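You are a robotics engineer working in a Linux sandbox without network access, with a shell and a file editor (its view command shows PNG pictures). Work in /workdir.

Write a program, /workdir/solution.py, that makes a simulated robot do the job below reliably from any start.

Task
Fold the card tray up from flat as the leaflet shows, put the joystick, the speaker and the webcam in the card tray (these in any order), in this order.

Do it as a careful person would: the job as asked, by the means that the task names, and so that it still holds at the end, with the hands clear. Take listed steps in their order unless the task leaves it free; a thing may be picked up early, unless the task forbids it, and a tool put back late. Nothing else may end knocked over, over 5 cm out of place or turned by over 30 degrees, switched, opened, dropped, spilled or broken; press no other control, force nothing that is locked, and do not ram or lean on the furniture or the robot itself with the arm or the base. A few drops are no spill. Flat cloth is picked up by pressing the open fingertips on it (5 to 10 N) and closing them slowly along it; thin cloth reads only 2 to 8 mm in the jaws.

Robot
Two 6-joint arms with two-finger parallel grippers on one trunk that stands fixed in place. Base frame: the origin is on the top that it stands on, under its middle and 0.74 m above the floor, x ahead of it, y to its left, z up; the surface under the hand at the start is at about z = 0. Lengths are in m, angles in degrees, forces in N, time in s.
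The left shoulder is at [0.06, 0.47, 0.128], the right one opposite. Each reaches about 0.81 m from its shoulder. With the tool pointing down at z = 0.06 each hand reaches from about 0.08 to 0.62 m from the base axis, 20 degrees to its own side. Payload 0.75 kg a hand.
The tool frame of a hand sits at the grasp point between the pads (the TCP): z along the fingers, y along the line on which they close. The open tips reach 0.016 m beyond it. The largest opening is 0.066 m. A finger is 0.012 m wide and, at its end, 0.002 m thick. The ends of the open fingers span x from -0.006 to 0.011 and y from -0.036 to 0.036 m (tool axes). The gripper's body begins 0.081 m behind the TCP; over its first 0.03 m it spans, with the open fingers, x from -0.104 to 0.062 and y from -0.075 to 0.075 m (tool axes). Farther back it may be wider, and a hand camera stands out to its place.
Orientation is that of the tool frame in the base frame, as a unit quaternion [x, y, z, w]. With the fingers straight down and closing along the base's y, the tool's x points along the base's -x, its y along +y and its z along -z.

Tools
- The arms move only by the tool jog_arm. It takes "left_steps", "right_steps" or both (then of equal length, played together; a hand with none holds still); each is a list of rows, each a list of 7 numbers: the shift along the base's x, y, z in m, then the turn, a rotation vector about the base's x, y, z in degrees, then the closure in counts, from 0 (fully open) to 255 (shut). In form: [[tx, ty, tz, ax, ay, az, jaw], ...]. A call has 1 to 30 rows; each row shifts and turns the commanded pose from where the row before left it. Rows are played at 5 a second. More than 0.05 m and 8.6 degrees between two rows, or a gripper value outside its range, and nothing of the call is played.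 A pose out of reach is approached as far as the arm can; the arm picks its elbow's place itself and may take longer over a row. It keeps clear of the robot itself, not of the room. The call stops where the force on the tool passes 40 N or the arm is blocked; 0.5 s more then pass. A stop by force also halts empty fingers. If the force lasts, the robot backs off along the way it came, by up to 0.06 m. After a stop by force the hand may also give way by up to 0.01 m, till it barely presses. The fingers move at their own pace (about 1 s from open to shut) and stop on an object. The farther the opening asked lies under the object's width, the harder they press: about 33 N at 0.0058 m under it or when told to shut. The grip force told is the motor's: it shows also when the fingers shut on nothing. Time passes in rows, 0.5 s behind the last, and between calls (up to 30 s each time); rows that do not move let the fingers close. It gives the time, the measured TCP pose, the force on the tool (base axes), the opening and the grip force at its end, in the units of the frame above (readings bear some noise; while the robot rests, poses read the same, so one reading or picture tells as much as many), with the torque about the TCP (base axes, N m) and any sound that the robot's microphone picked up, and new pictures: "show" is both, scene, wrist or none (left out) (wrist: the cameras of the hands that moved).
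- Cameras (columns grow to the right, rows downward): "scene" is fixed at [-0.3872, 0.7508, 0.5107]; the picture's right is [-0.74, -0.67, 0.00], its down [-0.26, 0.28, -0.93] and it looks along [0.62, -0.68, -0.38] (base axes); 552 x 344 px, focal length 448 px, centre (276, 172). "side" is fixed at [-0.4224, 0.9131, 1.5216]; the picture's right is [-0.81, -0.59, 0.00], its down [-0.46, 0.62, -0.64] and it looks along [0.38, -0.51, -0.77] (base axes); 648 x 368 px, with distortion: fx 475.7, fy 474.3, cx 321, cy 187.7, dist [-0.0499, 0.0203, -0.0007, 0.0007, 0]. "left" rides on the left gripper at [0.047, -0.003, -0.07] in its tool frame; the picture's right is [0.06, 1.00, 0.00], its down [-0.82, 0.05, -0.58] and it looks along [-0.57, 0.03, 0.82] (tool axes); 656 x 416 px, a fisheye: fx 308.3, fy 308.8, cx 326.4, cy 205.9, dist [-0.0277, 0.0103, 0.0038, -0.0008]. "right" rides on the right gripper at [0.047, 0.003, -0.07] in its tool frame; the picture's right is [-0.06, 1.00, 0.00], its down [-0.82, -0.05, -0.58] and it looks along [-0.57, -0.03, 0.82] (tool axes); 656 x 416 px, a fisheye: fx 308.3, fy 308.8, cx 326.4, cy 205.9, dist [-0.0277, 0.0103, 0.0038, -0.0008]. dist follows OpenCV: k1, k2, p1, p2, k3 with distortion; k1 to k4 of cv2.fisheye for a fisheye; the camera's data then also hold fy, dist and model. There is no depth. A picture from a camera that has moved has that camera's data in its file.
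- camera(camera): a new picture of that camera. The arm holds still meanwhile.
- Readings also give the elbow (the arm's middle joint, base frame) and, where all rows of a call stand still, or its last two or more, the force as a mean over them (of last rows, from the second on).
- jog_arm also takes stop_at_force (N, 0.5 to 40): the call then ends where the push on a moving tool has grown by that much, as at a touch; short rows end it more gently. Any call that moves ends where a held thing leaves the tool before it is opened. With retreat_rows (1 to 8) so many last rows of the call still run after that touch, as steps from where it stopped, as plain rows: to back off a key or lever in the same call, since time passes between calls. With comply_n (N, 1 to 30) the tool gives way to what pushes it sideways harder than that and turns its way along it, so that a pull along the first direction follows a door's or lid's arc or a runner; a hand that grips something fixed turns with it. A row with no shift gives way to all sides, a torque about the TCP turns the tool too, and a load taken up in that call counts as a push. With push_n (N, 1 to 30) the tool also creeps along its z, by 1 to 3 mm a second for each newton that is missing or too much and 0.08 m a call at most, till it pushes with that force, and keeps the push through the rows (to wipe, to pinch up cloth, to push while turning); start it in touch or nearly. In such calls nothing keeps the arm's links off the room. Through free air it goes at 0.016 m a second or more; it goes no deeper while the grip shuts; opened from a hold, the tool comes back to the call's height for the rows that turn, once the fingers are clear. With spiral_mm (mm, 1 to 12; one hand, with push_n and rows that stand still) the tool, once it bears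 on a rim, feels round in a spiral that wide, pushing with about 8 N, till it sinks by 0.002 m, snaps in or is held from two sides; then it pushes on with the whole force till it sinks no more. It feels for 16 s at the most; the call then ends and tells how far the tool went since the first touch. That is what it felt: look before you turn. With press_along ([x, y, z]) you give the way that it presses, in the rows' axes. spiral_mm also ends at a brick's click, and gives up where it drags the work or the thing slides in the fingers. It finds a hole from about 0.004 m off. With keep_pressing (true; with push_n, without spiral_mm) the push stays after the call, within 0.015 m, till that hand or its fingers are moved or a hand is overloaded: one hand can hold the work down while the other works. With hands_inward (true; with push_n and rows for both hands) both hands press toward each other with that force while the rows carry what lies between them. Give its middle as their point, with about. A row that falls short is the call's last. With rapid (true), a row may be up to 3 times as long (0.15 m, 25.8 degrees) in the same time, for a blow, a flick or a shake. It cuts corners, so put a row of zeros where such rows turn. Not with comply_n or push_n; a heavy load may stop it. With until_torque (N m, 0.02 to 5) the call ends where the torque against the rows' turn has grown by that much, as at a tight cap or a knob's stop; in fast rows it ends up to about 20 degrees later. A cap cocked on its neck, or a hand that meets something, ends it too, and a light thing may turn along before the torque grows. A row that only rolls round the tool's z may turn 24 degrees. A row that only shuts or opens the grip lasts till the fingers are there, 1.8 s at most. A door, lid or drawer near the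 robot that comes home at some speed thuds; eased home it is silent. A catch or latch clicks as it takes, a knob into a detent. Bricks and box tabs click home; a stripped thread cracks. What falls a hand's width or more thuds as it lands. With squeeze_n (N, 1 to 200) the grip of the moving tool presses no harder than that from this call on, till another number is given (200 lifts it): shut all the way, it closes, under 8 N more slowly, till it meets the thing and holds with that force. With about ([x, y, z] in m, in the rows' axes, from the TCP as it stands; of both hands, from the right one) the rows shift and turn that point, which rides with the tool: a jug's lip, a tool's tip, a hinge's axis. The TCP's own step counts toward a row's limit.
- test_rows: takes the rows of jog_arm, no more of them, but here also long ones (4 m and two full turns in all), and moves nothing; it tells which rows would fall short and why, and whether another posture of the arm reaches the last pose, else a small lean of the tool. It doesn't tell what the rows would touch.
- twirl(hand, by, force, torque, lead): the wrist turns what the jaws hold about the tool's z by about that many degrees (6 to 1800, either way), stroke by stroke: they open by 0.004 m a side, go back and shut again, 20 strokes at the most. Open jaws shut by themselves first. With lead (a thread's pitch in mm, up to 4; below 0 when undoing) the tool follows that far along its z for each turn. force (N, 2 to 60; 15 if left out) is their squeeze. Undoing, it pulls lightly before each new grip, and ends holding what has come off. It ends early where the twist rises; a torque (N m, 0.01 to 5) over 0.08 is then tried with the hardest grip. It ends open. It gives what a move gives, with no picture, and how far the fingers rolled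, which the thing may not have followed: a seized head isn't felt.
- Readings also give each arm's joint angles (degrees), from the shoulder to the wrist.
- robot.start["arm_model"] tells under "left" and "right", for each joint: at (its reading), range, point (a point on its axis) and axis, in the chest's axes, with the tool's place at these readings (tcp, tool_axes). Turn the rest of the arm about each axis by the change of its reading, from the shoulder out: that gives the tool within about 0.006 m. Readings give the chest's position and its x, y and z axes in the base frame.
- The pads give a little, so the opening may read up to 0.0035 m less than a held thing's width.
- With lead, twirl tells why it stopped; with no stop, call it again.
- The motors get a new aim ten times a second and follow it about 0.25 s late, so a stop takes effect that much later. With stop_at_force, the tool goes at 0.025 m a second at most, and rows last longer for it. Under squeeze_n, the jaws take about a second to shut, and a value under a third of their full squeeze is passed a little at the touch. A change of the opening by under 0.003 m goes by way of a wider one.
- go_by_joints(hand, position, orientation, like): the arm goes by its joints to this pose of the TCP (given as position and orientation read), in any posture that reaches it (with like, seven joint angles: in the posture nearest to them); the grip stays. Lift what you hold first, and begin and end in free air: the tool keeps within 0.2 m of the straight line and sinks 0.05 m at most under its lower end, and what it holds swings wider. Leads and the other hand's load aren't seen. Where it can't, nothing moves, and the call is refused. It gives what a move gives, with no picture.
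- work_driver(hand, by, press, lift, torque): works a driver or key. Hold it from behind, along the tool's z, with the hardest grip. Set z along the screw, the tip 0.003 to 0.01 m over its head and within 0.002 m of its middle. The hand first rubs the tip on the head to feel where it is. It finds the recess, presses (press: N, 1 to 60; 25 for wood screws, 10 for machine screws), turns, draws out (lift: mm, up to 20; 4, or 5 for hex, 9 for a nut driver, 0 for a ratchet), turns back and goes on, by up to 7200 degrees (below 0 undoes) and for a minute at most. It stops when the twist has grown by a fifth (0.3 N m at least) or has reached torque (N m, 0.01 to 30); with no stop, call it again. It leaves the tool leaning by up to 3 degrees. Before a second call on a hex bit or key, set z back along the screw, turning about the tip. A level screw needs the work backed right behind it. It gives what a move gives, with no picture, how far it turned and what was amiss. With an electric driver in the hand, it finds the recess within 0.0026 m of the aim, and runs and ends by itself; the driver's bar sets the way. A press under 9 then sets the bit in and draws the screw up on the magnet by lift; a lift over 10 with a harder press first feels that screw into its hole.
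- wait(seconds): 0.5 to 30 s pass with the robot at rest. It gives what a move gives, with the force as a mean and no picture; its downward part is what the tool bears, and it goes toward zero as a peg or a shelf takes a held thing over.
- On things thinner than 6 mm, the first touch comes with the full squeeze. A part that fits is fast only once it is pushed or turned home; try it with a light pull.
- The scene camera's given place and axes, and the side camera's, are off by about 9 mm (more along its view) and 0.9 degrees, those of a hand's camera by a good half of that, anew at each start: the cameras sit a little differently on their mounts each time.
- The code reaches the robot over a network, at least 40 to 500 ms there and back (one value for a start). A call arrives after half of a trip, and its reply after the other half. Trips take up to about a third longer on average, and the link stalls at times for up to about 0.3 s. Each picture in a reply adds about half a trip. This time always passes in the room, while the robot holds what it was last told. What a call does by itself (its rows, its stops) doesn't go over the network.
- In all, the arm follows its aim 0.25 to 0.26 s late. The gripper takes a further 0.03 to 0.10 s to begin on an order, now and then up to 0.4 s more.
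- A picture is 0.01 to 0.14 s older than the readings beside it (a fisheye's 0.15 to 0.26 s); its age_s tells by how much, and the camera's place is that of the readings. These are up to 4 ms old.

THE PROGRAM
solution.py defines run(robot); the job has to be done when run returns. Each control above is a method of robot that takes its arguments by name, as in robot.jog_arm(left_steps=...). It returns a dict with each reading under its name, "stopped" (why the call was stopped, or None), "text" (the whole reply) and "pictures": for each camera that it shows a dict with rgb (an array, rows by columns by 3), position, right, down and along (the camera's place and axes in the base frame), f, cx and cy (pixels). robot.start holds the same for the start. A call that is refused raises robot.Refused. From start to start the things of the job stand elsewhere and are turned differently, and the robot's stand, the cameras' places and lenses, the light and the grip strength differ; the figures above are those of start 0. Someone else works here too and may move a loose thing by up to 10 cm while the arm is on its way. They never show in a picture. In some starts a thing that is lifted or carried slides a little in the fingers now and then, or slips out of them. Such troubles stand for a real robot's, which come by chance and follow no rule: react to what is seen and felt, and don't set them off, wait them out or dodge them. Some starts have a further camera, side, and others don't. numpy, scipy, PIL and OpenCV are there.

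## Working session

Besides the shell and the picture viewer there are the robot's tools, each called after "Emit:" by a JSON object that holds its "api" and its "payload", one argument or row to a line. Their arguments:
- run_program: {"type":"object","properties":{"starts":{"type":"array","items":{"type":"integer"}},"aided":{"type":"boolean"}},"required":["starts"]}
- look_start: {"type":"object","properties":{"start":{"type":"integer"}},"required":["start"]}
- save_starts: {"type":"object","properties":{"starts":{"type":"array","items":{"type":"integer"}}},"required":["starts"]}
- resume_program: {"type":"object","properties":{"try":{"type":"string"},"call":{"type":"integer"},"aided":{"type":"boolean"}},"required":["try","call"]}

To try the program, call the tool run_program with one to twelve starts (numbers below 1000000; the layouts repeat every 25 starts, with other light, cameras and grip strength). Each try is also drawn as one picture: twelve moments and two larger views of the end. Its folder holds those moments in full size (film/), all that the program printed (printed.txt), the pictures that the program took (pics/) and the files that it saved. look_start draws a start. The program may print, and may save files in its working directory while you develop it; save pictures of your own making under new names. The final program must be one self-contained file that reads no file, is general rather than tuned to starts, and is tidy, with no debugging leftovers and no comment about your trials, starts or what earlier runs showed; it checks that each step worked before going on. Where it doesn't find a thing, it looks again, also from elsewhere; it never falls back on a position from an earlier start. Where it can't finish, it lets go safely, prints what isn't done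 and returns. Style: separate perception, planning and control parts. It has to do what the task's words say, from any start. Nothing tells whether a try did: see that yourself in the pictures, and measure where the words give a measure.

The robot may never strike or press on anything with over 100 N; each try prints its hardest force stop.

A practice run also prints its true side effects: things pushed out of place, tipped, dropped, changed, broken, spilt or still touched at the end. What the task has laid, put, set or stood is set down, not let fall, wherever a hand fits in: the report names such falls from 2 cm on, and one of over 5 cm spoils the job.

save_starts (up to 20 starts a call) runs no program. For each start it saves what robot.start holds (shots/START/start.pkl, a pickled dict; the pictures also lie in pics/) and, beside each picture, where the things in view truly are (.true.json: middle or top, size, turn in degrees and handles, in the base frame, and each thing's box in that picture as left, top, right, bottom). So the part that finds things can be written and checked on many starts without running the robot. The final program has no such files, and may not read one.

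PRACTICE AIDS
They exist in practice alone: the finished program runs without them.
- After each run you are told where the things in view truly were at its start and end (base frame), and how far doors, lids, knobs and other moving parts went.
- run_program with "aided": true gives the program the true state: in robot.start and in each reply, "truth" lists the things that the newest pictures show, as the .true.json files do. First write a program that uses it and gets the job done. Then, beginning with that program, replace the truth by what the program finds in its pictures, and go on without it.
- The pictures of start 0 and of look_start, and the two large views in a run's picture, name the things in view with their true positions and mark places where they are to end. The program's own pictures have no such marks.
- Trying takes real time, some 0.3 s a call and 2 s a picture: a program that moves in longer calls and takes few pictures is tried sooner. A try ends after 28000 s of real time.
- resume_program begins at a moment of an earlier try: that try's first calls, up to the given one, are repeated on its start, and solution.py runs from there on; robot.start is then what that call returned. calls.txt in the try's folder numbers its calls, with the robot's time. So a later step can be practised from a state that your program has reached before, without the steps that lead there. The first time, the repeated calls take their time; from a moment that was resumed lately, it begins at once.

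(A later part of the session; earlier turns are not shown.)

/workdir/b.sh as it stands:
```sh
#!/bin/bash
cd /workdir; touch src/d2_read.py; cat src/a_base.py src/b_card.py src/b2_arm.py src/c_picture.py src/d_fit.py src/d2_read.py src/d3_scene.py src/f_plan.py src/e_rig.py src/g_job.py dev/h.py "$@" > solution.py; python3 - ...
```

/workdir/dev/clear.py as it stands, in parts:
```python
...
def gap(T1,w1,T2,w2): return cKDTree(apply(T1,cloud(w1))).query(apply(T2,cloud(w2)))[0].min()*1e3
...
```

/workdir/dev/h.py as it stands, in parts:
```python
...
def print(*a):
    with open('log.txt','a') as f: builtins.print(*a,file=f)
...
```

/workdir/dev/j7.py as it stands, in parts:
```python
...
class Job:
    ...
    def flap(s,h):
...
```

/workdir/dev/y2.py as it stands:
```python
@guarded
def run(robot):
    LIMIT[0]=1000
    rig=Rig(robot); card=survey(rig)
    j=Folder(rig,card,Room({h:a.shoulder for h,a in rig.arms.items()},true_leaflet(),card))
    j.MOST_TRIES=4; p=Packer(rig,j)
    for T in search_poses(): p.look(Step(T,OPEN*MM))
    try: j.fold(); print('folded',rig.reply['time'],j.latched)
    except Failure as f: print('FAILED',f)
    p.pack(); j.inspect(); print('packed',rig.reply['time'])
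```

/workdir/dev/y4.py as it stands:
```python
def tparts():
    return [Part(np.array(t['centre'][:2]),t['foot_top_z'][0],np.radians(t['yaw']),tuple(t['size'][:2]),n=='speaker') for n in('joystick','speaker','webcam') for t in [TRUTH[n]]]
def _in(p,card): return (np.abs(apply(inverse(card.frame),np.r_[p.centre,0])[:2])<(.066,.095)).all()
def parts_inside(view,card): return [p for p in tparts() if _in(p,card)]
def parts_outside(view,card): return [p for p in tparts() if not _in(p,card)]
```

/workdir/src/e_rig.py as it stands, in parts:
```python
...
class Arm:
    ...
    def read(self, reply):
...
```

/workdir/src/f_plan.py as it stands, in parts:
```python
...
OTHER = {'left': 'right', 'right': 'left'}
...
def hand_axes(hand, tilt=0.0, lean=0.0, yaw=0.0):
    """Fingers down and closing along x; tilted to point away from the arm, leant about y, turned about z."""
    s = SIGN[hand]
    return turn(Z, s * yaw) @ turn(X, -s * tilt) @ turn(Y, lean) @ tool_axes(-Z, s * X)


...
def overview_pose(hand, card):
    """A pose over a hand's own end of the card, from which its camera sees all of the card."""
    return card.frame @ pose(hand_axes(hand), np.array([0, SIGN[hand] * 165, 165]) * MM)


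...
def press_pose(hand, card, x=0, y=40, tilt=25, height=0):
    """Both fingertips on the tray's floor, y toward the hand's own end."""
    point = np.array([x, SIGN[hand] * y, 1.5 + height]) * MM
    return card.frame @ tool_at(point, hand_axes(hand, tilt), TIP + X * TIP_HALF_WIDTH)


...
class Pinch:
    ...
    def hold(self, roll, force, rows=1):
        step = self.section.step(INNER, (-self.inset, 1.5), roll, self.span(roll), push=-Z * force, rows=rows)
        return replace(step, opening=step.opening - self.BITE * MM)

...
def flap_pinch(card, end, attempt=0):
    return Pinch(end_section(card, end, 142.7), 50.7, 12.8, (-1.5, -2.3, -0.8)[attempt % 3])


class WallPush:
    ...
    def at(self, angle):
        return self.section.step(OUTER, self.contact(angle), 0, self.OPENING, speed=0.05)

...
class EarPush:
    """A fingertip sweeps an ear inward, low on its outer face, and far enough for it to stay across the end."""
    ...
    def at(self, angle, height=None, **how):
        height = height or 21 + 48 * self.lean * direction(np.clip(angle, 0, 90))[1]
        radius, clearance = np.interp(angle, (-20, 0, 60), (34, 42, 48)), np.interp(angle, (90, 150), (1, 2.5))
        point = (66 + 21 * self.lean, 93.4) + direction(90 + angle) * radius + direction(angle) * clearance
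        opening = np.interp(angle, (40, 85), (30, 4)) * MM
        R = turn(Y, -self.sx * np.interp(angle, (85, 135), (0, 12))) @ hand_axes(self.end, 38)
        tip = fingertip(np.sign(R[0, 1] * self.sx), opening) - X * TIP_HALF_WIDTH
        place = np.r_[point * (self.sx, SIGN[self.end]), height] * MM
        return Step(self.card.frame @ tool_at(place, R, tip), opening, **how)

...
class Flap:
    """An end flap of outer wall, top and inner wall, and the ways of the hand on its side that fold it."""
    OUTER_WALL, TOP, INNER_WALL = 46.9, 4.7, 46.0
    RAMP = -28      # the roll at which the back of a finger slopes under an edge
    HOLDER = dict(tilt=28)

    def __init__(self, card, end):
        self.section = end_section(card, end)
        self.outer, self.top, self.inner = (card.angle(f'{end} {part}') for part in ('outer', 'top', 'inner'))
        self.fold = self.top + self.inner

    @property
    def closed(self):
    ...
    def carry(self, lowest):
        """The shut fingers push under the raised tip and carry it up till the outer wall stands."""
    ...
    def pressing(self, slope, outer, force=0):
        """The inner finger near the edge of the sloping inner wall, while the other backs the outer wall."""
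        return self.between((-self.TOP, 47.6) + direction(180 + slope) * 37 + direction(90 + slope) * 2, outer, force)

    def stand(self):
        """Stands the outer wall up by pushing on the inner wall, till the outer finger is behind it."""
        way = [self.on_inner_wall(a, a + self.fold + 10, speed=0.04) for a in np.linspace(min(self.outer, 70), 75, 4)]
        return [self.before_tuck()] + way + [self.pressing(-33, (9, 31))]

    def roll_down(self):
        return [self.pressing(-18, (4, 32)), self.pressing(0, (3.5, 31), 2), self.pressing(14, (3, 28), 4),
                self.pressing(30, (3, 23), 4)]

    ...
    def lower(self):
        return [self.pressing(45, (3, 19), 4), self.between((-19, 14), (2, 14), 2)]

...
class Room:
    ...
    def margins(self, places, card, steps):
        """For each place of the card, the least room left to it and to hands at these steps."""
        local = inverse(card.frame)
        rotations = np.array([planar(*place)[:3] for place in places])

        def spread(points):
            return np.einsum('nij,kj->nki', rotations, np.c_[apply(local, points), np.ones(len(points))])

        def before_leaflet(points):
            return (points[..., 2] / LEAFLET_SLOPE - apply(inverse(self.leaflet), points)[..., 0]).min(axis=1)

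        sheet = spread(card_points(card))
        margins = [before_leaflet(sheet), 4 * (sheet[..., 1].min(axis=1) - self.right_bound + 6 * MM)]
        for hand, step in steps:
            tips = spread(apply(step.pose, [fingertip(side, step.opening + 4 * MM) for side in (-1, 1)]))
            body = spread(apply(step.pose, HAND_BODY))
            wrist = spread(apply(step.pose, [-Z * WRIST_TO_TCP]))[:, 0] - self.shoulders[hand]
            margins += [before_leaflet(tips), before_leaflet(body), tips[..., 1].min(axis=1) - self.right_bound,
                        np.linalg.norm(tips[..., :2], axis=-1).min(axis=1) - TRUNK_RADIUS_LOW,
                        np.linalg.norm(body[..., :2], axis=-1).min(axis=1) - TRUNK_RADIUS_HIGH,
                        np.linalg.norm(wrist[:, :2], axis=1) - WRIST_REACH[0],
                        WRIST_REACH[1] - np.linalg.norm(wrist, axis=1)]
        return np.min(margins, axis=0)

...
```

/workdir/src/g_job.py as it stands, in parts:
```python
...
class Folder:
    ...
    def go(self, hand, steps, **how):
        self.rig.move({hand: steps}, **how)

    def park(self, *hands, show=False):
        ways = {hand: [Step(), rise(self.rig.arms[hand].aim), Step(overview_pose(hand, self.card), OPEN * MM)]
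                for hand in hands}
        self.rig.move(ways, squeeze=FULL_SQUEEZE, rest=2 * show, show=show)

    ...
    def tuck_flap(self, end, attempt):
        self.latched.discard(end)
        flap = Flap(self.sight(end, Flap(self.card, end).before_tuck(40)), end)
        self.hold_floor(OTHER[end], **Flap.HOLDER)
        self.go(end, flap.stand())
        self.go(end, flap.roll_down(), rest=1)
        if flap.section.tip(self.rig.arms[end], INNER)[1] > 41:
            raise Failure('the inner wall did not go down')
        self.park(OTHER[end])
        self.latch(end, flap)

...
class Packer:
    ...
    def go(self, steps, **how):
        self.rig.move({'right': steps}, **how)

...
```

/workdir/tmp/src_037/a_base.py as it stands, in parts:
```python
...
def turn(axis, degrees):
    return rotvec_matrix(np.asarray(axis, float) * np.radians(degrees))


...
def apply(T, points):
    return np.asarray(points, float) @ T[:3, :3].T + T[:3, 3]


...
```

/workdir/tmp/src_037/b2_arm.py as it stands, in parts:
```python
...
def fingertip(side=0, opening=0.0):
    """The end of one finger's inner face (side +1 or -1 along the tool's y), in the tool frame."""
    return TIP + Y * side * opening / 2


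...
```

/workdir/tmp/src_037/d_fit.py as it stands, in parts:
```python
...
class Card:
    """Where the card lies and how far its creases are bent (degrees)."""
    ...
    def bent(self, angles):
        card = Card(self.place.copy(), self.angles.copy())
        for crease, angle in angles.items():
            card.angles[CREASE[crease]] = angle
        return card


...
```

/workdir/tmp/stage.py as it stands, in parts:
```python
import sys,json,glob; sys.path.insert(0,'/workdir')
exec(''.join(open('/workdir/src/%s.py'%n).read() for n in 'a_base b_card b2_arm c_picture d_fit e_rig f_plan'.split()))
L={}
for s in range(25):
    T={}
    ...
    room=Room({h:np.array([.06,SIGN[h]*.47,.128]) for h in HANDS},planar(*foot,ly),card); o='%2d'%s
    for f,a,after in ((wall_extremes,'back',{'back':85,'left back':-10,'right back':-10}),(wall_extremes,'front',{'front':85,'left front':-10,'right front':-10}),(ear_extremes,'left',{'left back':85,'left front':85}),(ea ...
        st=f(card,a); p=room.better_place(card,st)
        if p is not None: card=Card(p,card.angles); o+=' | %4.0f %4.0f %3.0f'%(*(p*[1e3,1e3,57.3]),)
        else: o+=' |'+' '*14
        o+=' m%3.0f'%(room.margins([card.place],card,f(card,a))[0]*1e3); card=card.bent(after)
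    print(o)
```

```bash
cd /workdir && python3 - <<'EOF'
s=open('tmp/stage.py').read()
s=s.replace("(ear_extremes,'left'","(pinch_extremes,'right',{'right inner':12}),(pinch_extremes,'left',{'left inner':12}),(ear_extremes,'left'").replace("(flap_extremes,'left',{}))","(flap_extremes,'left',{'left outer':90,'left top':90,'left inner':90}),(packing_extremes,'right',{}))").replace("' | %4.0f %4.0f %3.0f'","'|%3.0f %3.0f %3.0f'").replace("' |'+' '*14","'|'+' '*11").replace("' m%3.0f'","' m%2.0f'")
open('tmp/stage.py','w').write(s)
EOF
python3 tmp/stage.py; cat > tmp/c.py <<'EOF'
exec(open('/workdir/dev/clear.py').read().split("if __name__")[0])
c=Card(np.array([.18,.1,0])).bent({'front':85,'back':85})
g=lambda s,T,w:round(gap(s.pose,(s.opening or 0)*1e3,T,w))
print('pinch',g(flap_pinch(c,'right').hold(38,0),overview_pose('left',c),66))
H=press_pose('left',c,y=45,tilt=31); e=EarPush(c,'right','front'); print('ear',[g(e.at(a),H,50) for a in(90,120,147)])
c=c.bent({'right outer':38,'right top':44,'right inner':8}); f=Flap(c,'right'); H=press_pose('left',c,tilt=28)
for s in f.stand()+f.roll_down()+f.lower(): print(g(s,H,50),[round(x) for k in(-1,1) for x in (lambda o:(o@f.section.outward*1e3,o[2]*1e3))(apply(s.pose,fingertip(k*f.section.side,s.opening))-f.section.origin)],round(s.opening*1e3))
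f=Flap(c.bent({'right outer':0,'right top':0,'right inner':12}),'right'); print([g(s,H,50) for s in f.carry(1.5)[-4:]])
EOF
python3 tmp/c.py
```

```text
 0|            m24|210 140   0 m17|210 110   0 m19|            m20|210  90   0 m17|185  90   0 m18|            m42|            m19|170  20   0 m17
 1|            m 7|205  20   2 m16|205  40   0 m17|            m23|            m20|185  40   0 m19|            m10|            m50|170  20   0 m17
 4|            m24|200 150   0 m17|180 120   0 m16|            m51|220 100   6 m 7|220 100   0 m21|205 130   0 m16|            m23|170  20   0 m17
 5|            m22|220 120   0 m16|            m 7|            m19|225 110  -2 m16|195 120   0 m17|            m29|            m16|170  20   0 m17
 6|            m24|200 150   0 m16|120 130   0 m16|            m53|205 110  -8 m19|175 110  -2 m 6|160 140   0 m17|195 120   0 m16|170  20   0 m17
 7|130 130  -9 m18|195 160  10 m17|120 130   0 m16|            m53|185 100   4 m-6|185 110   0 m21|160 140   0 m17|175  80   0 m17|170  20   0 m17
 8|            m15|220 120   0 m16|            m 7|            m20|215 100   2 m 9|205 100   0 m20|205 130   0 m16|            m23|170  20   0 m17
 9|            m24|210 140   0 m17|120 130   0 m16|            m53|210 110  -6 m16|            m16|205 130   0 m16|            m23|170  20   0 m17
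11|140 120  -3 m17|190 150  -4 m16|120 130   0 m16|            m53|175 110 -12 m 9|180 110  -6 m-1|160 140   0 m17|190 140  -2 m17|170  20   0 m17
12|            m 7|225  60   0 m18|225  80   0 m18|            m19|            m10|205  80   0 m16|            m12|            m42|170  20   0 m17
13|140  90   1 m21|180 150  -2 m12|180 120   0 m16|            m20|170  80   0 m 4|175  90   0 m17|175 120   0 m23|190 100   0 m19|170  20   0 m17
14|            m 8|195 150  -2 m18|180 120   0 m16|            m29|195  90  -4 m16|185  90  -6 m11|185 120   0 m22|            m 7|170  20   0 m17
15|            m20|215   0   0 m19|            m24|            m24|200   0   0 m17|            m24|            m35|            m48|            m29
16|            m23|200 150   0 m17|120 130   0 m16|            m53|195 110  -6 m 5|            m 8|160 140   0 m17|195 120   0 m16|170  20   0 m17
17|            m24|195 160  10 m17|120 130   0 m16|            m53|190 100   2 m-4|190 110   0 m26|160 140   0 m17|195 120   0 m16|170  20   0 m17
18|            m24|185 150  -2 m14|180 120   0 m16|            m26|180  90   0 m 0|180 100   0 m18|180 130   0 m22|195 120   0 m16|170  20   0 m17
19|            m24|205 110  10 m16|            m18|            m24|165  70   0 m16|            m18|165 100   0 m17|175  80   0 m17|170  20   0 m17
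20|170  80  -5 m16|200 150   0 m17|180 120   0 m16|            m41|195  80   4 m16|            m27|195 110   0 m23|            m20|170  20   0 m17
22|135  70   0 m16|180 150   0 m 8|170 120   0 m18|            m21|170  70   4 m13|165  70   0 m18|165 100   0 m23|175  80   0 m17|170  20   0 m17
24|            m18|185 160   6 m 8|165 120   0 m16|            m16|165  80  14 m 8|170  80   0 m17|170 110   0 m22|175  80   0 m17|170  20   0 m17
pinch 76
ear [80, 56, 39]
154 [50, 66, 94, 26] 60
139 [33, 66, 78, 26] 60
123 [18, 72, 63, 32] 60
108 [3, 74, 47, 34] 60
94 [-13, 73, 31, 33] 60
75 [-35, 69, 9, 31] 58
56 [-39, 61, 4, 32] 52
29 [-42, 50, 3, 31] 49
17 [-41, 41, 3, 28] 46
12 [-38, 31, 3, 23] 41
7 [-32, 23, 3, 19] 35
17 [-19, 14, 2, 14] 21
[97, 91, 82, 66]
```

```bash
cd /workdir && python3 - <<'EOF'
p='src/g_job.py'; s=open(p).read()
s=s.replace("""        self.go(end, flap.stand())
        self.go(end, flap.roll_down(), rest=1)
""","""        self.go(end, flap.stand())
        self.park(OTHER[end])
        self.go(end, flap.roll_down(), rest=1)
""").replace("""did not go down')
        self.park(OTHER[end])
""","""did not go down')
""")
open(p,'w').write(s)
p='src/f_plan.py'; s=open(p).read()
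s=s.replace("way + [self.pressing(-33, (9, 31))]","way + [self.pressing(-33, (9, 31)), self.pressing(-18, (4, 32)),\n                                             self.pressing(0, (3.5, 31), 2)]")
s=s.replace("""[self.pressing(-18, (4, 32)), self.pressing(0, (3.5, 31), 2), self.pressing(14, (3, 28), 4),
                self.pressing(30, (3, 23), 4)]""","[self.pressing(14, (3, 28), 4), self.pressing(30, (3, 23), 4)]")
s=s.replace("HOLDER = dict(tilt=28)","HOLDER = dict(tilt=26)")
open(p,'w').write(s)
EOF
cat > tmp/c2.py <<'EOF'
src=open('/workdir/src/f_plan.py').read()
open('/workdir/tmp/f_dbg.py','w').write(src.replace("        return np.min(margins, axis=0)","        global DBG; DBG=np.array(margins)[:,0]\n        return np.min(margins, axis=0)"))
s=open('/workdir/tmp/stage.py').read().replace("open('/workdir/src/%s.py'%n)","open('/workdir/src/%s.py'%n if n!='f_plan' else '/workdir/tmp/f_dbg.py')").replace("range(25)","(7,17,18,11,13)").replace("; card=card.bent(after)","; card=card.bent(after); o+=str([((k-2)//7,'tl bl rb tt bt wa re'.split()[(k-2)%7]) if k>1 else k for k in np.argsort(DBG)[:4].tolist()]) if DBG.min()<.006 else ''")
exec(s)
EOF
python3 tmp/c2.py
```

```text
 7|130 130  -9 m18|195 160  10 m17|120 130   0 m16|            m53|185 100   4 m-6[1, (0, 'wa'), (1, 'wa'), (4, 'bl')]|185 110   0 m21|160 140   0 m17|175  80   0 m17|170  20   0 m17
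17|            m24|195 160  10 m17|120 130   0 m16|            m53|190 100   2 m-4[(0, 'wa'), (4, 'bl'), 1, (1, 'wa')]|190 110   0 m26|160 140   0 m17|195 120   0 m16|170  20   0 m17
18|            m24|185 150  -2 m14|180 120   0 m16|            m26|180  90   0 m 0[1, (0, 'wa'), (4, 'bl'), (1, 'wa')]|180 100   0 m18|180 130   0 m22|195 120   0 m16|170  20   0 m17
11|140 120  -3 m17|190 150  -4 m16|120 130   0 m16|            m53|175 110 -12 m 9|180 110  -6 m-1[(0, 'bt'), (4, 'bl'), (0, 'tt'), (3, 'bt')]|160 140   0 m17|190 140  -2 m17|170  20   0 m17
13|140  90   1 m21|180 150  -2 m12|180 120   0 m16|            m20|170  80   0 m 4[1, (4, 'bl'), (0, 'wa'), (1, 'wa')]|175  90   0 m17|175 120   0 m23|190 100   0 m19|170  20   0 m17
```

```bash
cd /workdir && python3 - <<'EOF'
p='src/f_plan.py'; s=open(p).read()
s=s.replace("""        R = turn(Y, -self.sx * np.interp(angle, (85, 135), (0, 12))) @ hand_axes(self.end, 38)
""","""        R = (turn(Y, -self.sx * np.interp(angle, (85, 135), (0, 12)))
             @ hand_axes(self.end, np.interp(angle, (20, 90), (28, 38))))
""")
open(p,'w').write(s)
EOF
python3 tmp/c2.py | cut -c1-200; ./b.sh dev/y1.py dev/r.py dev/y3.py dev/y4.py dev/y5.py dev/y2.py
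```

```text
 7|130 130  -9 m18|195 160  10 m17|120 130   0 m16|            m53|200 110  12 m15|190 110   0 m16|160 140   0 m17|175  80   0 m17|170  20   0 m17
17|            m24|195 160  10 m17|120 130   0 m16|            m53|200 110   8 m16|            m 9|160 140   0 m17|195 120   0 m16|170  20   0 m17
18|            m24|185 150  -2 m14|180 120   0 m16|            m26|175 100   0 m18|            m13|175 130   0 m22|195 120   0 m16|170  20   0 m17
11|140 120  -3 m17|190 150  -4 m16|120 130   0 m16|            m53|180 110  -4 m16|165 100   0 m 4[(4, 'bl'), (0, 'tt'), (0, 'bt'), 1]|160 140   0 m17|190 140  -2 m17|170  20   0 m17
13|140  90   1 m21|180 150  -2 m12|180 120   0 m16|            m20|170 100   0 m16|            m 9|170 120   0 m23|190 100   0 m19|170  20   0 m17
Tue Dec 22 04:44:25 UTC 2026
```

Emit:
{"api": "run_program", "payload": {
  "starts": [12,0,7,17,11,1],
  "aided": true
}}

```text
start 12: the program ran to its end; ended at 799 s after 312 calls; force stops 1, the hardest at 40 N; side effects: none; picture: runs/038_start12/film.png
truly, at the start (base frame, m): card tray middle [0.182, 0.06, 0.001], turned -87.0 degrees; joystick middle [0.115, -0.256, 0.02], turned -65.0 degrees; card tray inside top [0.186, 0.06, 0.002], turned -87.0 degrees; speaker middle [0.173, -0.229, 0.014], turned -65.0 degrees; webcam middle [0.234, -0.2, 0.018], turned -65.0 degrees; purple plug middle [0.536, 0.501, 0.007], turned 90.0 degrees; purple plug middle [0.536, 0.559, 0.007], turned 90.0 degrees; purple lead middle [0.648, 0.53, 0.003]; kit parts tray middle [0.169, -0.231, 0.006], turned -65.0 degrees; white plug middle [0.536, 0.733, 0.007], turned 90.0 degrees; folding leaflet middle [0.422, 0.121, 0.133], turned -92.0 degrees; yellow lead middle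 [0.648, 0.646, 0.003]; wiring chart middle [0.286, 0.82, 0.133], turned 90.0 degrees; card tray left back ear middle [0.263, 0.187, 0.001], turned to 0.0 degrees (shut 90.0, open 0.0); card tray left inner wall middle [0.172, 0.23, 0.001], turned to 0.0 degrees (shut 90.0, open 0.0); white plug middle [0.536, 0.791, 0.007], turned 90.0 degrees
truly, at the end (base frame, m): card tray middle [0.164, 0.019, 0.001], turned -89.0 degrees; joystick middle [0.115, -0.256, 0.02], turned -65.0 degrees; card tray inside top [0.168, 0.019, 0.002], turned -89.0 degrees; speaker middle [0.173, -0.229, 0.014], turned -65.0 degrees; webcam middle [0.234, -0.2, 0.018], turned -65.0 degrees; card tray right wall top middle [0.165, -0.075, 0.048], turned to 89.2 degrees (shut 90.0, open 0.0); card tray right outer wall middle [0.165, -0.077, 0.025], turned to 89.4 degrees (shut 90.0, open 0.0); card tray left inner wall middle [0.162, 0.188, 0.009], turned to 18.8 degrees (shut 90.0, open 0.0); card tray right inner wall middle [0.165, -0.072, 0.025], turned to 89.9 degrees (shut 90.0, open 0.0); card tray left front ear middle [0.124, 0.117, 0.026], turned to 79.6 degrees (shut 90.0, open 0.0); card tray left back ear middle [0.201, 0.118, 0.024], turned to 79.2 degrees (shut 90.0, open 0.0); card tray right front ear middle [0.126, -0.075, 0.026], turned to 89.5 degrees (shut 90.0, open 0.0); card tray right back ear middle [0.203, -0.074, 0.024], turned to 89.6 degrees (shut 90.0, open 0.0); card tray left wall top middle [0.163, 0.164, 0.001], turned to 0.2 degrees (shut 90.0, open 0.0); card tray left outer wall middle [0.163, 0.139, 0.001], turned to 0.3 degrees (shut 90.0, open 0.0); kit parts tray middle [0.169, -0.231, 0.006], turned -65.0 degrees
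truly, parts that move: card tray left back ear turns from 90 (shut) to 0 (open) degrees: 0 at the start, -10.1 to 141 on the way, 79.2 at the end; card tray left inner wall turns from 90 (shut) to 0 (open) degrees: 0 at the start, -0.1 to 45 on the way, 18.8 at the end; card tray left wall top turns from 90 (shut) to 0 (open) degrees: 0 at the start, 0 to 3.6 on the way, 0.2 at the end; card tray left outer wall turns from 90 (shut) to 0 (open) degrees: 0 at the start, -0.2 to 0.9 on the way, 0.3 at the end; card tray left front ear turns from 90 (shut) to 0 (open) degrees: 0 at the start, -25.7 to 141.2 on the way, 79.6 at the end; card tray right inner wall turns from 90 (shut) to 0 (open) degrees: 0 at the start, 0 to 108.1 on the way, 89.9 at the end; card tray right wall top turns from 90 (shut) to 0 (open) degrees: 0 at the start, 0 to 89.3 on the way, 89.2 at the end; card tray right outer wall turns from 90 (shut) to 0 (open) degrees: 0 at the start, -0.2 to 94.4 on the way, 89.4 at the end

start 0: the program ran to its end; ended at 633 s after 254 calls; force stops 0; side effects: none; picture: runs/038_start0/film.png
truly, at the start (base frame, m): card tray middle [0.133, 0.041, 0.001], turned -94.0 degrees; joystick middle [0.126, -0.238, 0.02], turned -110.0 degrees; card tray inside top [0.137, 0.041, 0.002], turned -94.0 degrees; speaker middle [0.186, -0.26, 0.014], turned -110.0 degrees; webcam middle [0.25, -0.283, 0.018], turned -110.0 degrees; purple plug middle [0.536, 0.501, 0.007], turned 90.0 degrees; purple plug middle [0.536, 0.559, 0.007], turned 90.0 degrees; yellow plug middle [0.538, 0.617, 0.007], turned 90.0 degrees; kit parts tray middle [0.182, -0.258, 0.006], turned -110.0 degrees; yellow plug middle [0.538, 0.675, 0.007],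 turned 90.0 degrees; purple lead middle [0.648, 0.53, 0.003]; white plug middle [0.536, 0.733, 0.007], turned 90.0 degrees; yellow lead middle [0.648, 0.646, 0.003]; wiring chart middle [0.286, 0.82, 0.133], turned 90.0 degrees; white plug middle [0.536, 0.791, 0.007], turned 90.0 degrees; folding leaflet middle [0.412, 0.075, 0.133], turned -95.0 degrees
truly, at the end (base frame, m): card tray middle [0.183, 0.02, 0.001], turned -89.0 degrees; joystick middle [0.126, -0.238, 0.02], turned -110.0 degrees; card tray inside top [0.187, 0.02, 0.002], turned -89.0 degrees; speaker middle [0.186, -0.26, 0.014], turned -110.0 degrees; webcam middle [0.25, -0.283, 0.018], turned -110.0 degrees; card tray right wall top middle [0.184, -0.074, 0.048], turned to 91.2 degrees (shut 90.0, open 0.0); card tray left wall top middle [0.181, 0.114, 0.048], turned to 87.6 degrees (shut 90.0, open 0.0); card tray right outer wall middle [0.184, -0.076, 0.025], turned to 89.4 degrees (shut 90.0, open 0.0); card tray left outer wall middle [0.181, 0.116, 0.025], turned to 89.4 degrees (shut 90.0, open 0.0); card tray right inner wall middle [0.184, -0.071, 0.025], turned to 87.9 degrees (shut 90.0, open 0.0); card tray left inner wall middle [0.181, 0.111, 0.025], turned to 91.5 degrees (shut 90.0, open 0.0); card tray right front ear middle [0.146, -0.074, 0.025], turned to 89.5 degrees (shut 90.0, open 0.0); card tray right back ear middle [0.222, -0.073, 0.024], turned to 89.6 degrees (shut 90.0, open 0.0); card tray left front ear middle [0.142, 0.113, 0.025], turned to 89.5 degrees (shut 90.0, open 0.0); card tray left back ear middle [0.219, 0.114, 0.024], turned to 89.6 degrees (shut 90.0, open 0.0); kit parts tray middle [0.182, -0.258, 0.006], turned -110.0 degrees
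truly, parts that move: card tray left inner wall turns from 90 (shut) to 0 (open) degrees: 0 at the start, 0 to 106.5 on the way, 91.5 at the end; card tray left wall top turns from 90 (shut) to 0 (open) degrees: 0 at the start, 0 to 93.2 on the way, 87.6 at the end; card tray left outer wall turns from 90 (shut) to 0 (open) degrees: 0 at the start, -0.2 to 90.4 on the way, 89.4 at the end; card tray left back ear turns from 90 (shut) to 0 (open) degrees: 0 at the start, -21.8 to 142 on the way, 89.6 at the end; card tray left front ear turns from 90 (shut) to 0 (open) degrees: 0 at the start, -27.7 to 144.8 on the way, 89.5 at the end; card tray right inner wall turns from 90 (shut) to 0 (open) degrees: 0 at the start, 0 to 106.2 on the way, 87.9 at the end; card tray right wall top turns from 90 (shut) to 0 (open) degrees: 0 at the start, 0 to 100.5 on the way, 91.2 at the end; card tray right back ear turns from 90 (shut) to 0 (open) degrees: 0 at the start, -21.8 to 143.3 on the way, 89.6 at the end

start 7: the program ran to its end; ended at 639 s after 260 calls; force stops 0; side effects: kit tray front is still touched; picture: runs/038_start7/film.png
truly, at the start (base frame, m): card tray middle [0.152, 0.112, 0.001], turned -99.0 degrees; joystick middle [0.112, -0.312, 0.02], turned -34.0 degrees; card tray inside top [0.156, 0.112, 0.002], turned -99.0 degrees; speaker middle [0.147, -0.259, 0.014], turned -34.0 degrees; webcam middle [0.185, -0.202, 0.018], turned -34.0 degrees; folding leaflet middle [0.402, 0.08, 0.133], turned -80.0 degrees; card tray right back ear middle [0.221, -0.022, 0.001], turned to 0.0 degrees (shut 90.0, open 0.0); card tray back wall middle [0.241, 0.099, 0.001], turned to 0.0 degrees (shut 90.0, open 0.0); card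 tray right outer wall middle [0.134, -0.006, 0.001], turned to 0.0 degrees (shut 90.0, open 0.0); card tray right wall top middle [0.13, -0.031, 0.001], turned to 0.0 degrees (shut 90.0, open 0.0); card tray right inner wall middle [0.127, -0.056, 0.001], turned to 0.0 degrees (shut 90.0, open 0.0); card tray left back ear middle [0.257, 0.22, 0.001], turned to 0.0 degrees (shut 90.0, open 0.0); card tray right front ear middle [0.047, 0.004, 0.001], turned to 0.0 degrees (shut 90.0, open 0.0); card tray left outer wall middle [0.17, 0.23, 0.001], turned to 0.0 degrees (shut 90.0, open 0.0); card tray front wall middle [0.064, 0.126, 0.001], turned to 0.0 degrees (shut 90.0, open 0.0); card tray left wall top middle [0.174, 0.256, 0.001], turned to 0.0 degrees (shut 90.0, open 0.0)
truly, at the end (base frame, m): card tray middle [0.114, 0.088, 0.001], turned -88.0 degrees; joystick middle [0.112, -0.312, 0.02], turned -34.0 degrees; card tray inside top [0.118, 0.088, 0.002], turned -88.0 degrees; speaker middle [0.147, -0.259, 0.014], turned -34.0 degrees; webcam middle [0.185, -0.202, 0.018], turned -34.0 degrees; card tray left inner wall middle [0.107, 0.258, 0.008], turned to 18.3 degrees (shut 90.0, open 0.0); card tray right inner wall middle [0.121, -0.081, 0.009], turned to 20.5 degrees (shut 90.0, open 0.0); card tray left back ear middle [0.15, 0.191, 0.026], turned to 75.4 degrees (shut 90.0, open 0.0); card tray right front ear middle [0.079, -0.017, 0.023], turned to 69.9 degrees (shut 90.0, open 0.0); card tray right back ear middle [0.157, -0.006, 0.026], turned to 83.9 degrees (shut 90.0, open 0.0); card tray left front ear middle [0.073, 0.182, 0.023], turned to 85.5 degrees (shut 90.0, open 0.0); card tray left wall top middle [0.108, 0.233, 0.001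], turned to 0.5 degrees (shut 90.0, open 0.0); card tray right wall top middle [0.12, -0.057, 0.001], turned to 0.1 degrees (shut 90.0, open 0.0); card tray left outer wall middle [0.109, 0.208, 0.001], turned to -0.1 degrees (shut 90.0, open 0.0); card tray right outer wall middle [0.119, -0.031, 0.001], turned to 0.0 degrees (shut 90.0, open 0.0); card tray front wall middle [0.048, 0.086, 0.025], turned to 89.6 degrees (shut 90.0, open 0.0)
truly, parts that move: card tray right back ear turns from 90 (shut) to 0 (open) degrees: 0 at the start, -11.8 to 150.2 on the way, 83.9 at the end; card tray back wall turns from 90 (shut) to 0 (open) degrees: 0 at the start, 0 to 143.3 on the way, 84.5 at the end; card tray right outer wall turns from 90 (shut) to 0 (open) degrees: 0 at the start, -0.2 to 0.4 on the way, 0 at the end; card tray right wall top turns from 90 (shut) to 0 (open) degrees: 0 at the start, 0 to 2.3 on the way, 0.1 at the end; card tray right inner wall turns from 90 (shut) to 0 (open) degrees: 0 at the start, 0 to 47.8 on the way, 20.5 at the end; card tray left back ear turns from 90 (shut) to 0 (open) degrees: 0 at the start, -11.8 to 138.5 on the way, 75.4 at the end; card tray right front ear turns from 90 (shut) to 0 (open) degrees: 0 at the start, -27.7 to 137.7 on the way, 69.9 at the end; card tray left outer wall turns from 90 (shut) to 0 (open) degrees: 0 at the start, -0.3 to 0.7 on the way, -0.1 at the end

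start 17: the program ran to its end; ended at 215 s after 119 calls; force stops 0; side effects: none; picture: runs/038_start17/film.png
truly, at the start (base frame, m): card tray middle [0.129, 0.107, 0.001], turned -88.0 degrees; joystick middle [0.289, -0.291, 0.02], turned 76.0 degrees; card tray inside top [0.133, 0.107, 0.002], turned -88.0 degrees; speaker middle [0.227, -0.275, 0.014], turned 76.0 degrees; webcam middle [0.161, -0.259, 0.018], turned 76.0 degrees; folding leaflet middle [0.395, 0.137, 0.133], turned -83.0 degrees; card tray right back ear middle [0.221, -0.012, 0.001], turned to 0.0 degrees (shut 90.0, open 0.0); card tray back wall middle [0.218, 0.11, 0.001], turned to 0.0 degrees (shut 90.0, open 0.0); card tray right outer wall middle [0.133, -0.012, 0.001], turned to 0.0 degrees (shut 90.0, open 0.0); card tray right wall top middle [0.134, -0.038, 0.001], turned to 0.0 degrees (shut 90.0, open 0.0); card tray right inner wall middle [0.135, -0.063, 0.001], turned to 0.0 degrees (shut 90.0, open 0.0); card tray left back ear middle [0.213, 0.233, 0.001], turned to 0.0 degrees (shut 90.0, open 0.0); card tray right front ear middle [0.045, -0.018, 0.001], turned to 0.0 degrees (shut 90.0, open 0.0); kit parts tray middle [0.23, -0.276, 0.006], turned 76.0 degrees; card tray front wall middle [0.039, 0.104, 0.001], turned to 0.0 degrees (shut 90.0, open 0.0); card tray left outer wall middle [0.125, 0.227, 0.001], turned to 0.0 degrees (shut 90.0, open 0.0)
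truly, at the end (base frame, m): card tray middle [0.116, 0.097, 0.001], turned -86.0 degrees; joystick middle [0.289, -0.291, 0.02], turned 76.0 degrees; card tray inside top [0.12, 0.097, 0.002], turned -86.0 degrees; speaker middle [0.227, -0.275, 0.014], turned 76.0 degrees; webcam middle [0.161, -0.259, 0.018], turned 76.0 degrees; card tray left inner wall middle [0.103, 0.267, 0.001], turned to -0.0 degrees (shut 90.0, open 0.0); card tray left wall top middle [0.105, 0.242, 0.001], turned to -0.0 degrees (shut 90.0, open 0.0); card tray right inner wall middle [0.128, -0.074, 0.001], turned to -0.0 degrees (shut 90.0, open 0.0); card tray right wall top middle [0.126, -0.048, 0.001], turned to -0.0 degrees (shut 90.0, open 0.0); card tray left outer wall middle [0.107, 0.216, 0.001], turned to 0.0 degrees (shut 90.0, open 0.0); card tray right outer wall middle [0.124, -0.022, 0.001], turned to 0.0 degrees (shut 90.0, open 0.0); card tray left front ear middle [0.019, 0.212, 0.001], turned to 0.3 degrees (shut 90.0, open 0.0); card tray left back ear middle [0.195, 0.225, 0.001], turned to 0.0 degrees (shut 90.0, open 0.0); card tray right back ear middle [0.212, -0.019, 0.001], turned to -0.0 degrees (shut 90.0, open 0.0); card tray right front ear middle [0.037, -0.032, 0.001], turned to -0.0 degrees (shut 90.0, open 0.0); card tray front wall middle [0.026, 0.09, 0.001], turned to 0.2 degrees (shut 90.0, open 0.0)
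truly, parts that move: card tray right back ear turns from 90 (shut) to 0 (open) degrees: 0 at the start, 0 to 0 on the way, -0 at the end; card tray back wall turns from 90 (shut) to 0 (open) degrees: 0 at the start, 0 to 0.8 on the way, 0.2 at the end; card tray right outer wall turns from 90 (shut) to 0 (open) degrees: 0 at the start, 0 to 0.2 on the way, 0 at the end; card tray right wall top turns from 90 (shut) to 0 (open) degrees: 0 at the start, 0 to 0 on the way, -0 at the end; card tray right inner wall turns from 90 (shut) to 0 (open) degrees: 0 at the start, 0 to 0 on the way, -0 at the end; card tray left back ear turns from 90 (shut) to 0 (open) degrees: 0 at the start, 0 to 0 on the way, 0 at the end; card tray right front ear turns from 90 (shut) to 0 (open) degrees: 0 at the start, 0 to 0 on the way, -0 at the end; card tray front wall turns from 90 (shut) to 0 (open) degrees: 0 at the start, 0 to 0.2 on the way, 0.2 at the end

start 11: the program ran to its end; ended at 695 s after 288 calls; force stops 1, the hardest at 40 N; side effects: none; picture: runs/038_start11/film.png
truly, at the start (base frame, m): card tray middle [0.161, 0.107, 0.001], turned -93.0 degrees; joystick middle [0.04, -0.258, 0.02], turned -54.0 degrees; card tray inside top [0.165, 0.107, 0.002], turned -93.0 degrees; speaker middle [0.092, -0.22, 0.014], turned -54.0 degrees; webcam middle [0.147, -0.18, 0.018], turned -54.0 degrees; folding leaflet middle [0.387, 0.1, 0.133], turned -100.0 degrees; card tray right back ear middle [0.241, -0.021, 0.001], turned to 0.0 degrees (shut 90.0, open 0.0); card tray back wall middle [0.25, 0.102, 0.001], turned to 0.0 degrees (shut 90.0, open 0.0); card tray right outer wall middle [0.153, -0.012, 0.001], turned to 0.0 degrees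 (shut 90.0, open 0.0); card tray right wall top middle [0.152, -0.038, 0.001], turned to 0.0 degrees (shut 90.0, open 0.0); card tray right inner wall middle [0.15, -0.063, 0.001], turned to 0.0 degrees (shut 90.0, open 0.0); card tray left back ear middle [0.256, 0.224, 0.001], turned to 0.0 degrees (shut 90.0, open 0.0); card tray right front ear middle [0.065, -0.01, 0.001], turned to 0.0 degrees (shut 90.0, open 0.0); card tray front wall middle [0.071, 0.112, 0.001], turned to 0.0 degrees (shut 90.0, open 0.0); card tray left outer wall middle [0.168, 0.226, 0.001], turned to 0.0 degrees (shut 90.0, open 0.0); card tray left wall top middle [0.17, 0.252, 0.001], turned to 0.0 degrees (shut 90.0, open 0.0)
truly, at the end (base frame, m): card tray middle [0.164, 0.019, 0.001], turned -90.0 degrees; joystick middle [0.04, -0.258, 0.02], turned -54.0 degrees; card tray inside top [0.168, 0.019, 0.002], turned -90.0 degrees; speaker middle [0.092, -0.22, 0.014], turned -54.0 degrees; webcam middle [0.147, -0.18, 0.018], turned -54.0 degrees; card tray left wall top middle [0.165, 0.112, 0.048], turned to 89.6 degrees (shut 90.0, open 0.0); card tray right wall top middle [0.164, -0.075, 0.048], turned to 89.6 degrees (shut 90.0, open 0.0); card tray left outer wall middle [0.165, 0.115, 0.025], turned to 89.4 degrees (shut 90.0, open 0.0); card tray right outer wall middle [0.164, -0.077, 0.025], turned to 89.4 degrees (shut 90.0, open 0.0); card tray left inner wall middle [0.165, 0.109, 0.025], turned to 89.5 degrees (shut 90.0, open 0.0); card tray right inner wall middle [0.164, -0.072, 0.025], turned to 89.6 degrees (shut 90.0, open 0.0); card tray left front ear middle [0.126, 0.112, 0.025], turned to 89.5 degrees (shut 90.0, open 0.0); card tray right front ear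 middle [0.126, -0.075, 0.025], turned to 89.5 degrees (shut 90.0, open 0.0); card tray left back ear middle [0.203, 0.112, 0.024], turned to 89.5 degrees (shut 90.0, open 0.0); card tray right back ear middle [0.202, -0.075, 0.024], turned to 89.5 degrees (shut 90.0, open 0.0); kit parts tray middle [0.088, -0.223, 0.006], turned -54.0 degrees
truly, parts that move: card tray right back ear turns from 90 (shut) to 0 (open) degrees: 0 at the start, -17 to 143.8 on the way, 89.5 at the end; card tray back wall turns from 90 (shut) to 0 (open) degrees: 0 at the start, 0 to 145.3 on the way, 87.2 at the end; card tray right outer wall turns from 90 (shut) to 0 (open) degrees: 0 at the start, -0.2 to 90.2 on the way, 89.4 at the end; card tray right wall top turns from 90 (shut) to 0 (open) degrees: 0 at the start, 0 to 100.5 on the way, 89.6 at the end; card tray right inner wall turns from 90 (shut) to 0 (open) degrees: 0 at the start, 0 to 105.9 on the way, 89.6 at the end; card tray left back ear turns from 90 (shut) to 0 (open) degrees: 0 at the start, -17 to 141.2 on the way, 89.5 at the end; card tray right front ear turns from 90 (shut) to 0 (open) degrees: 0 at the start, -27.9 to 142.2 on the way, 89.5 at the end; card tray front wall turns from 90 (shut) to 0 (open) degrees: 0 at the start, 0 to 149.9 on the way, 86.9 at the end

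start 1: the program ran to its end; ended at 332 s after 160 calls; force stops 0; side effects: none; picture: runs/038_start1/film.png
truly, at the start (base frame, m): card tray middle [0.155, 0.028, 0.001], turned -76.0 degrees; joystick middle [0.313, -0.294, 0.02], turned 64.0 degrees; card tray inside top [0.159, 0.029, 0.002], turned -76.0 degrees; speaker middle [0.255, -0.266, 0.014], turned 64.0 degrees; webcam middle [0.194, -0.236, 0.018], turned 64.0 degrees; purple plug middle [0.536, 0.501, 0.007], turned 90.0 degrees; purple plug middle [0.536, 0.559, 0.007], turned 90.0 degrees; yellow plug middle [0.538, 0.617, 0.007], turned 90.0 degrees; kit parts tray middle [0.259, -0.268, 0.006], turned 64.0 degrees; yellow plug middle [0.538, 0.675, 0.007], turned 90.0 degrees; purple lead middle [0.648, 0.53, 0.003]; white plug middle [0.536, 0.733, 0.007], turned 90.0 degrees; yellow lead middle [0.648, 0.646, 0.003]; wiring chart middle [0.286, 0.82, 0.133], turned 90.0 degrees; folding leaflet middle [0.41, 0.097, 0.133], turned -93.0 degrees; card tray left back ear middle [0.211, 0.168, 0.001], turned to 0.0 degrees (shut 90.0, open 0.0)
truly, at the end (base frame, m): card tray middle [0.14, 0.035, 0.001], turned -82.0 degrees; joystick middle [0.313, -0.294, 0.02], turned 64.0 degrees; card tray inside top [0.144, 0.036, 0.002], turned -82.0 degrees; speaker middle [0.255, -0.266, 0.014], turned 64.0 degrees; webcam middle [0.194, -0.236, 0.018], turned 64.0 degrees; card tray left inner wall middle [0.117, 0.204, 0.001], turned to -0.0 degrees (shut 90.0, open 0.0); card tray right inner wall middle [0.163, -0.134, 0.001], turned to -0.0 degrees (shut 90.0, open 0.0); card tray left wall top middle [0.121, 0.179, 0.001], turned to -0.0 degrees (shut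 90.0, open 0.0); card tray right wall top middle [0.159, -0.109, 0.001], turned to -0.0 degrees (shut 90.0, open 0.0); card tray right outer wall middle [0.156, -0.083, 0.001], turned to 0.1 degrees (shut 90.0, open 0.0); card tray left outer wall middle [0.124, 0.154, 0.001], turned to 0.2 degrees (shut 90.0, open 0.0); card tray left back ear middle [0.211, 0.168, 0.005], turned to -0.0 degrees (shut 90.0, open 0.0); card tray right back ear middle [0.243, -0.075, 0.005], turned to -0.0 degrees (shut 90.0, open 0.0); card tray right front ear middle [0.069, -0.098, 0.001], turned to 0.2 degrees (shut 90.0, open 0.0); card tray left front ear middle [0.036, 0.145, 0.001], turned to 0.2 degrees (shut 90.0, open 0.0); kit parts tray middle [0.259, -0.268, 0.006], turned 64.0 degrees
truly, parts that move: card tray left back ear turns from 90 (shut) to 0 (open) degrees: 0 at the start, 0 to 0 on the way, -0 at the end; card tray left inner wall turns from 90 (shut) to 0 (open) degrees: 0 at the start, 0 to 0 on the way, -0 at the end; card tray left wall top turns from 90 (shut) to 0 (open) degrees: 0 at the start, 0 to 0 on the way, -0 at the end; card tray left outer wall turns from 90 (shut) to 0 (open) degrees: 0 at the start, 0 to 0.2 on the way, 0.2 at the end; card tray right inner wall turns from 90 (shut) to 0 (open) degrees: 0 at the start, 0 to 0 on the way, -0 at the end; card tray right wall top turns from 90 (shut) to 0 (open) degrees: 0 at the start, 0 to 0 on the way, -0 at the end; card tray right front ear turns from 90 (shut) to 0 (open) degrees: 0 at the start, 0 to 0.2 on the way, 0.2 at the end; card tray right outer wall turns from 90 (shut) to 0 (open) degrees: 0 at the start, 0 to 0.2 on the way, 0.1 at the end
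```

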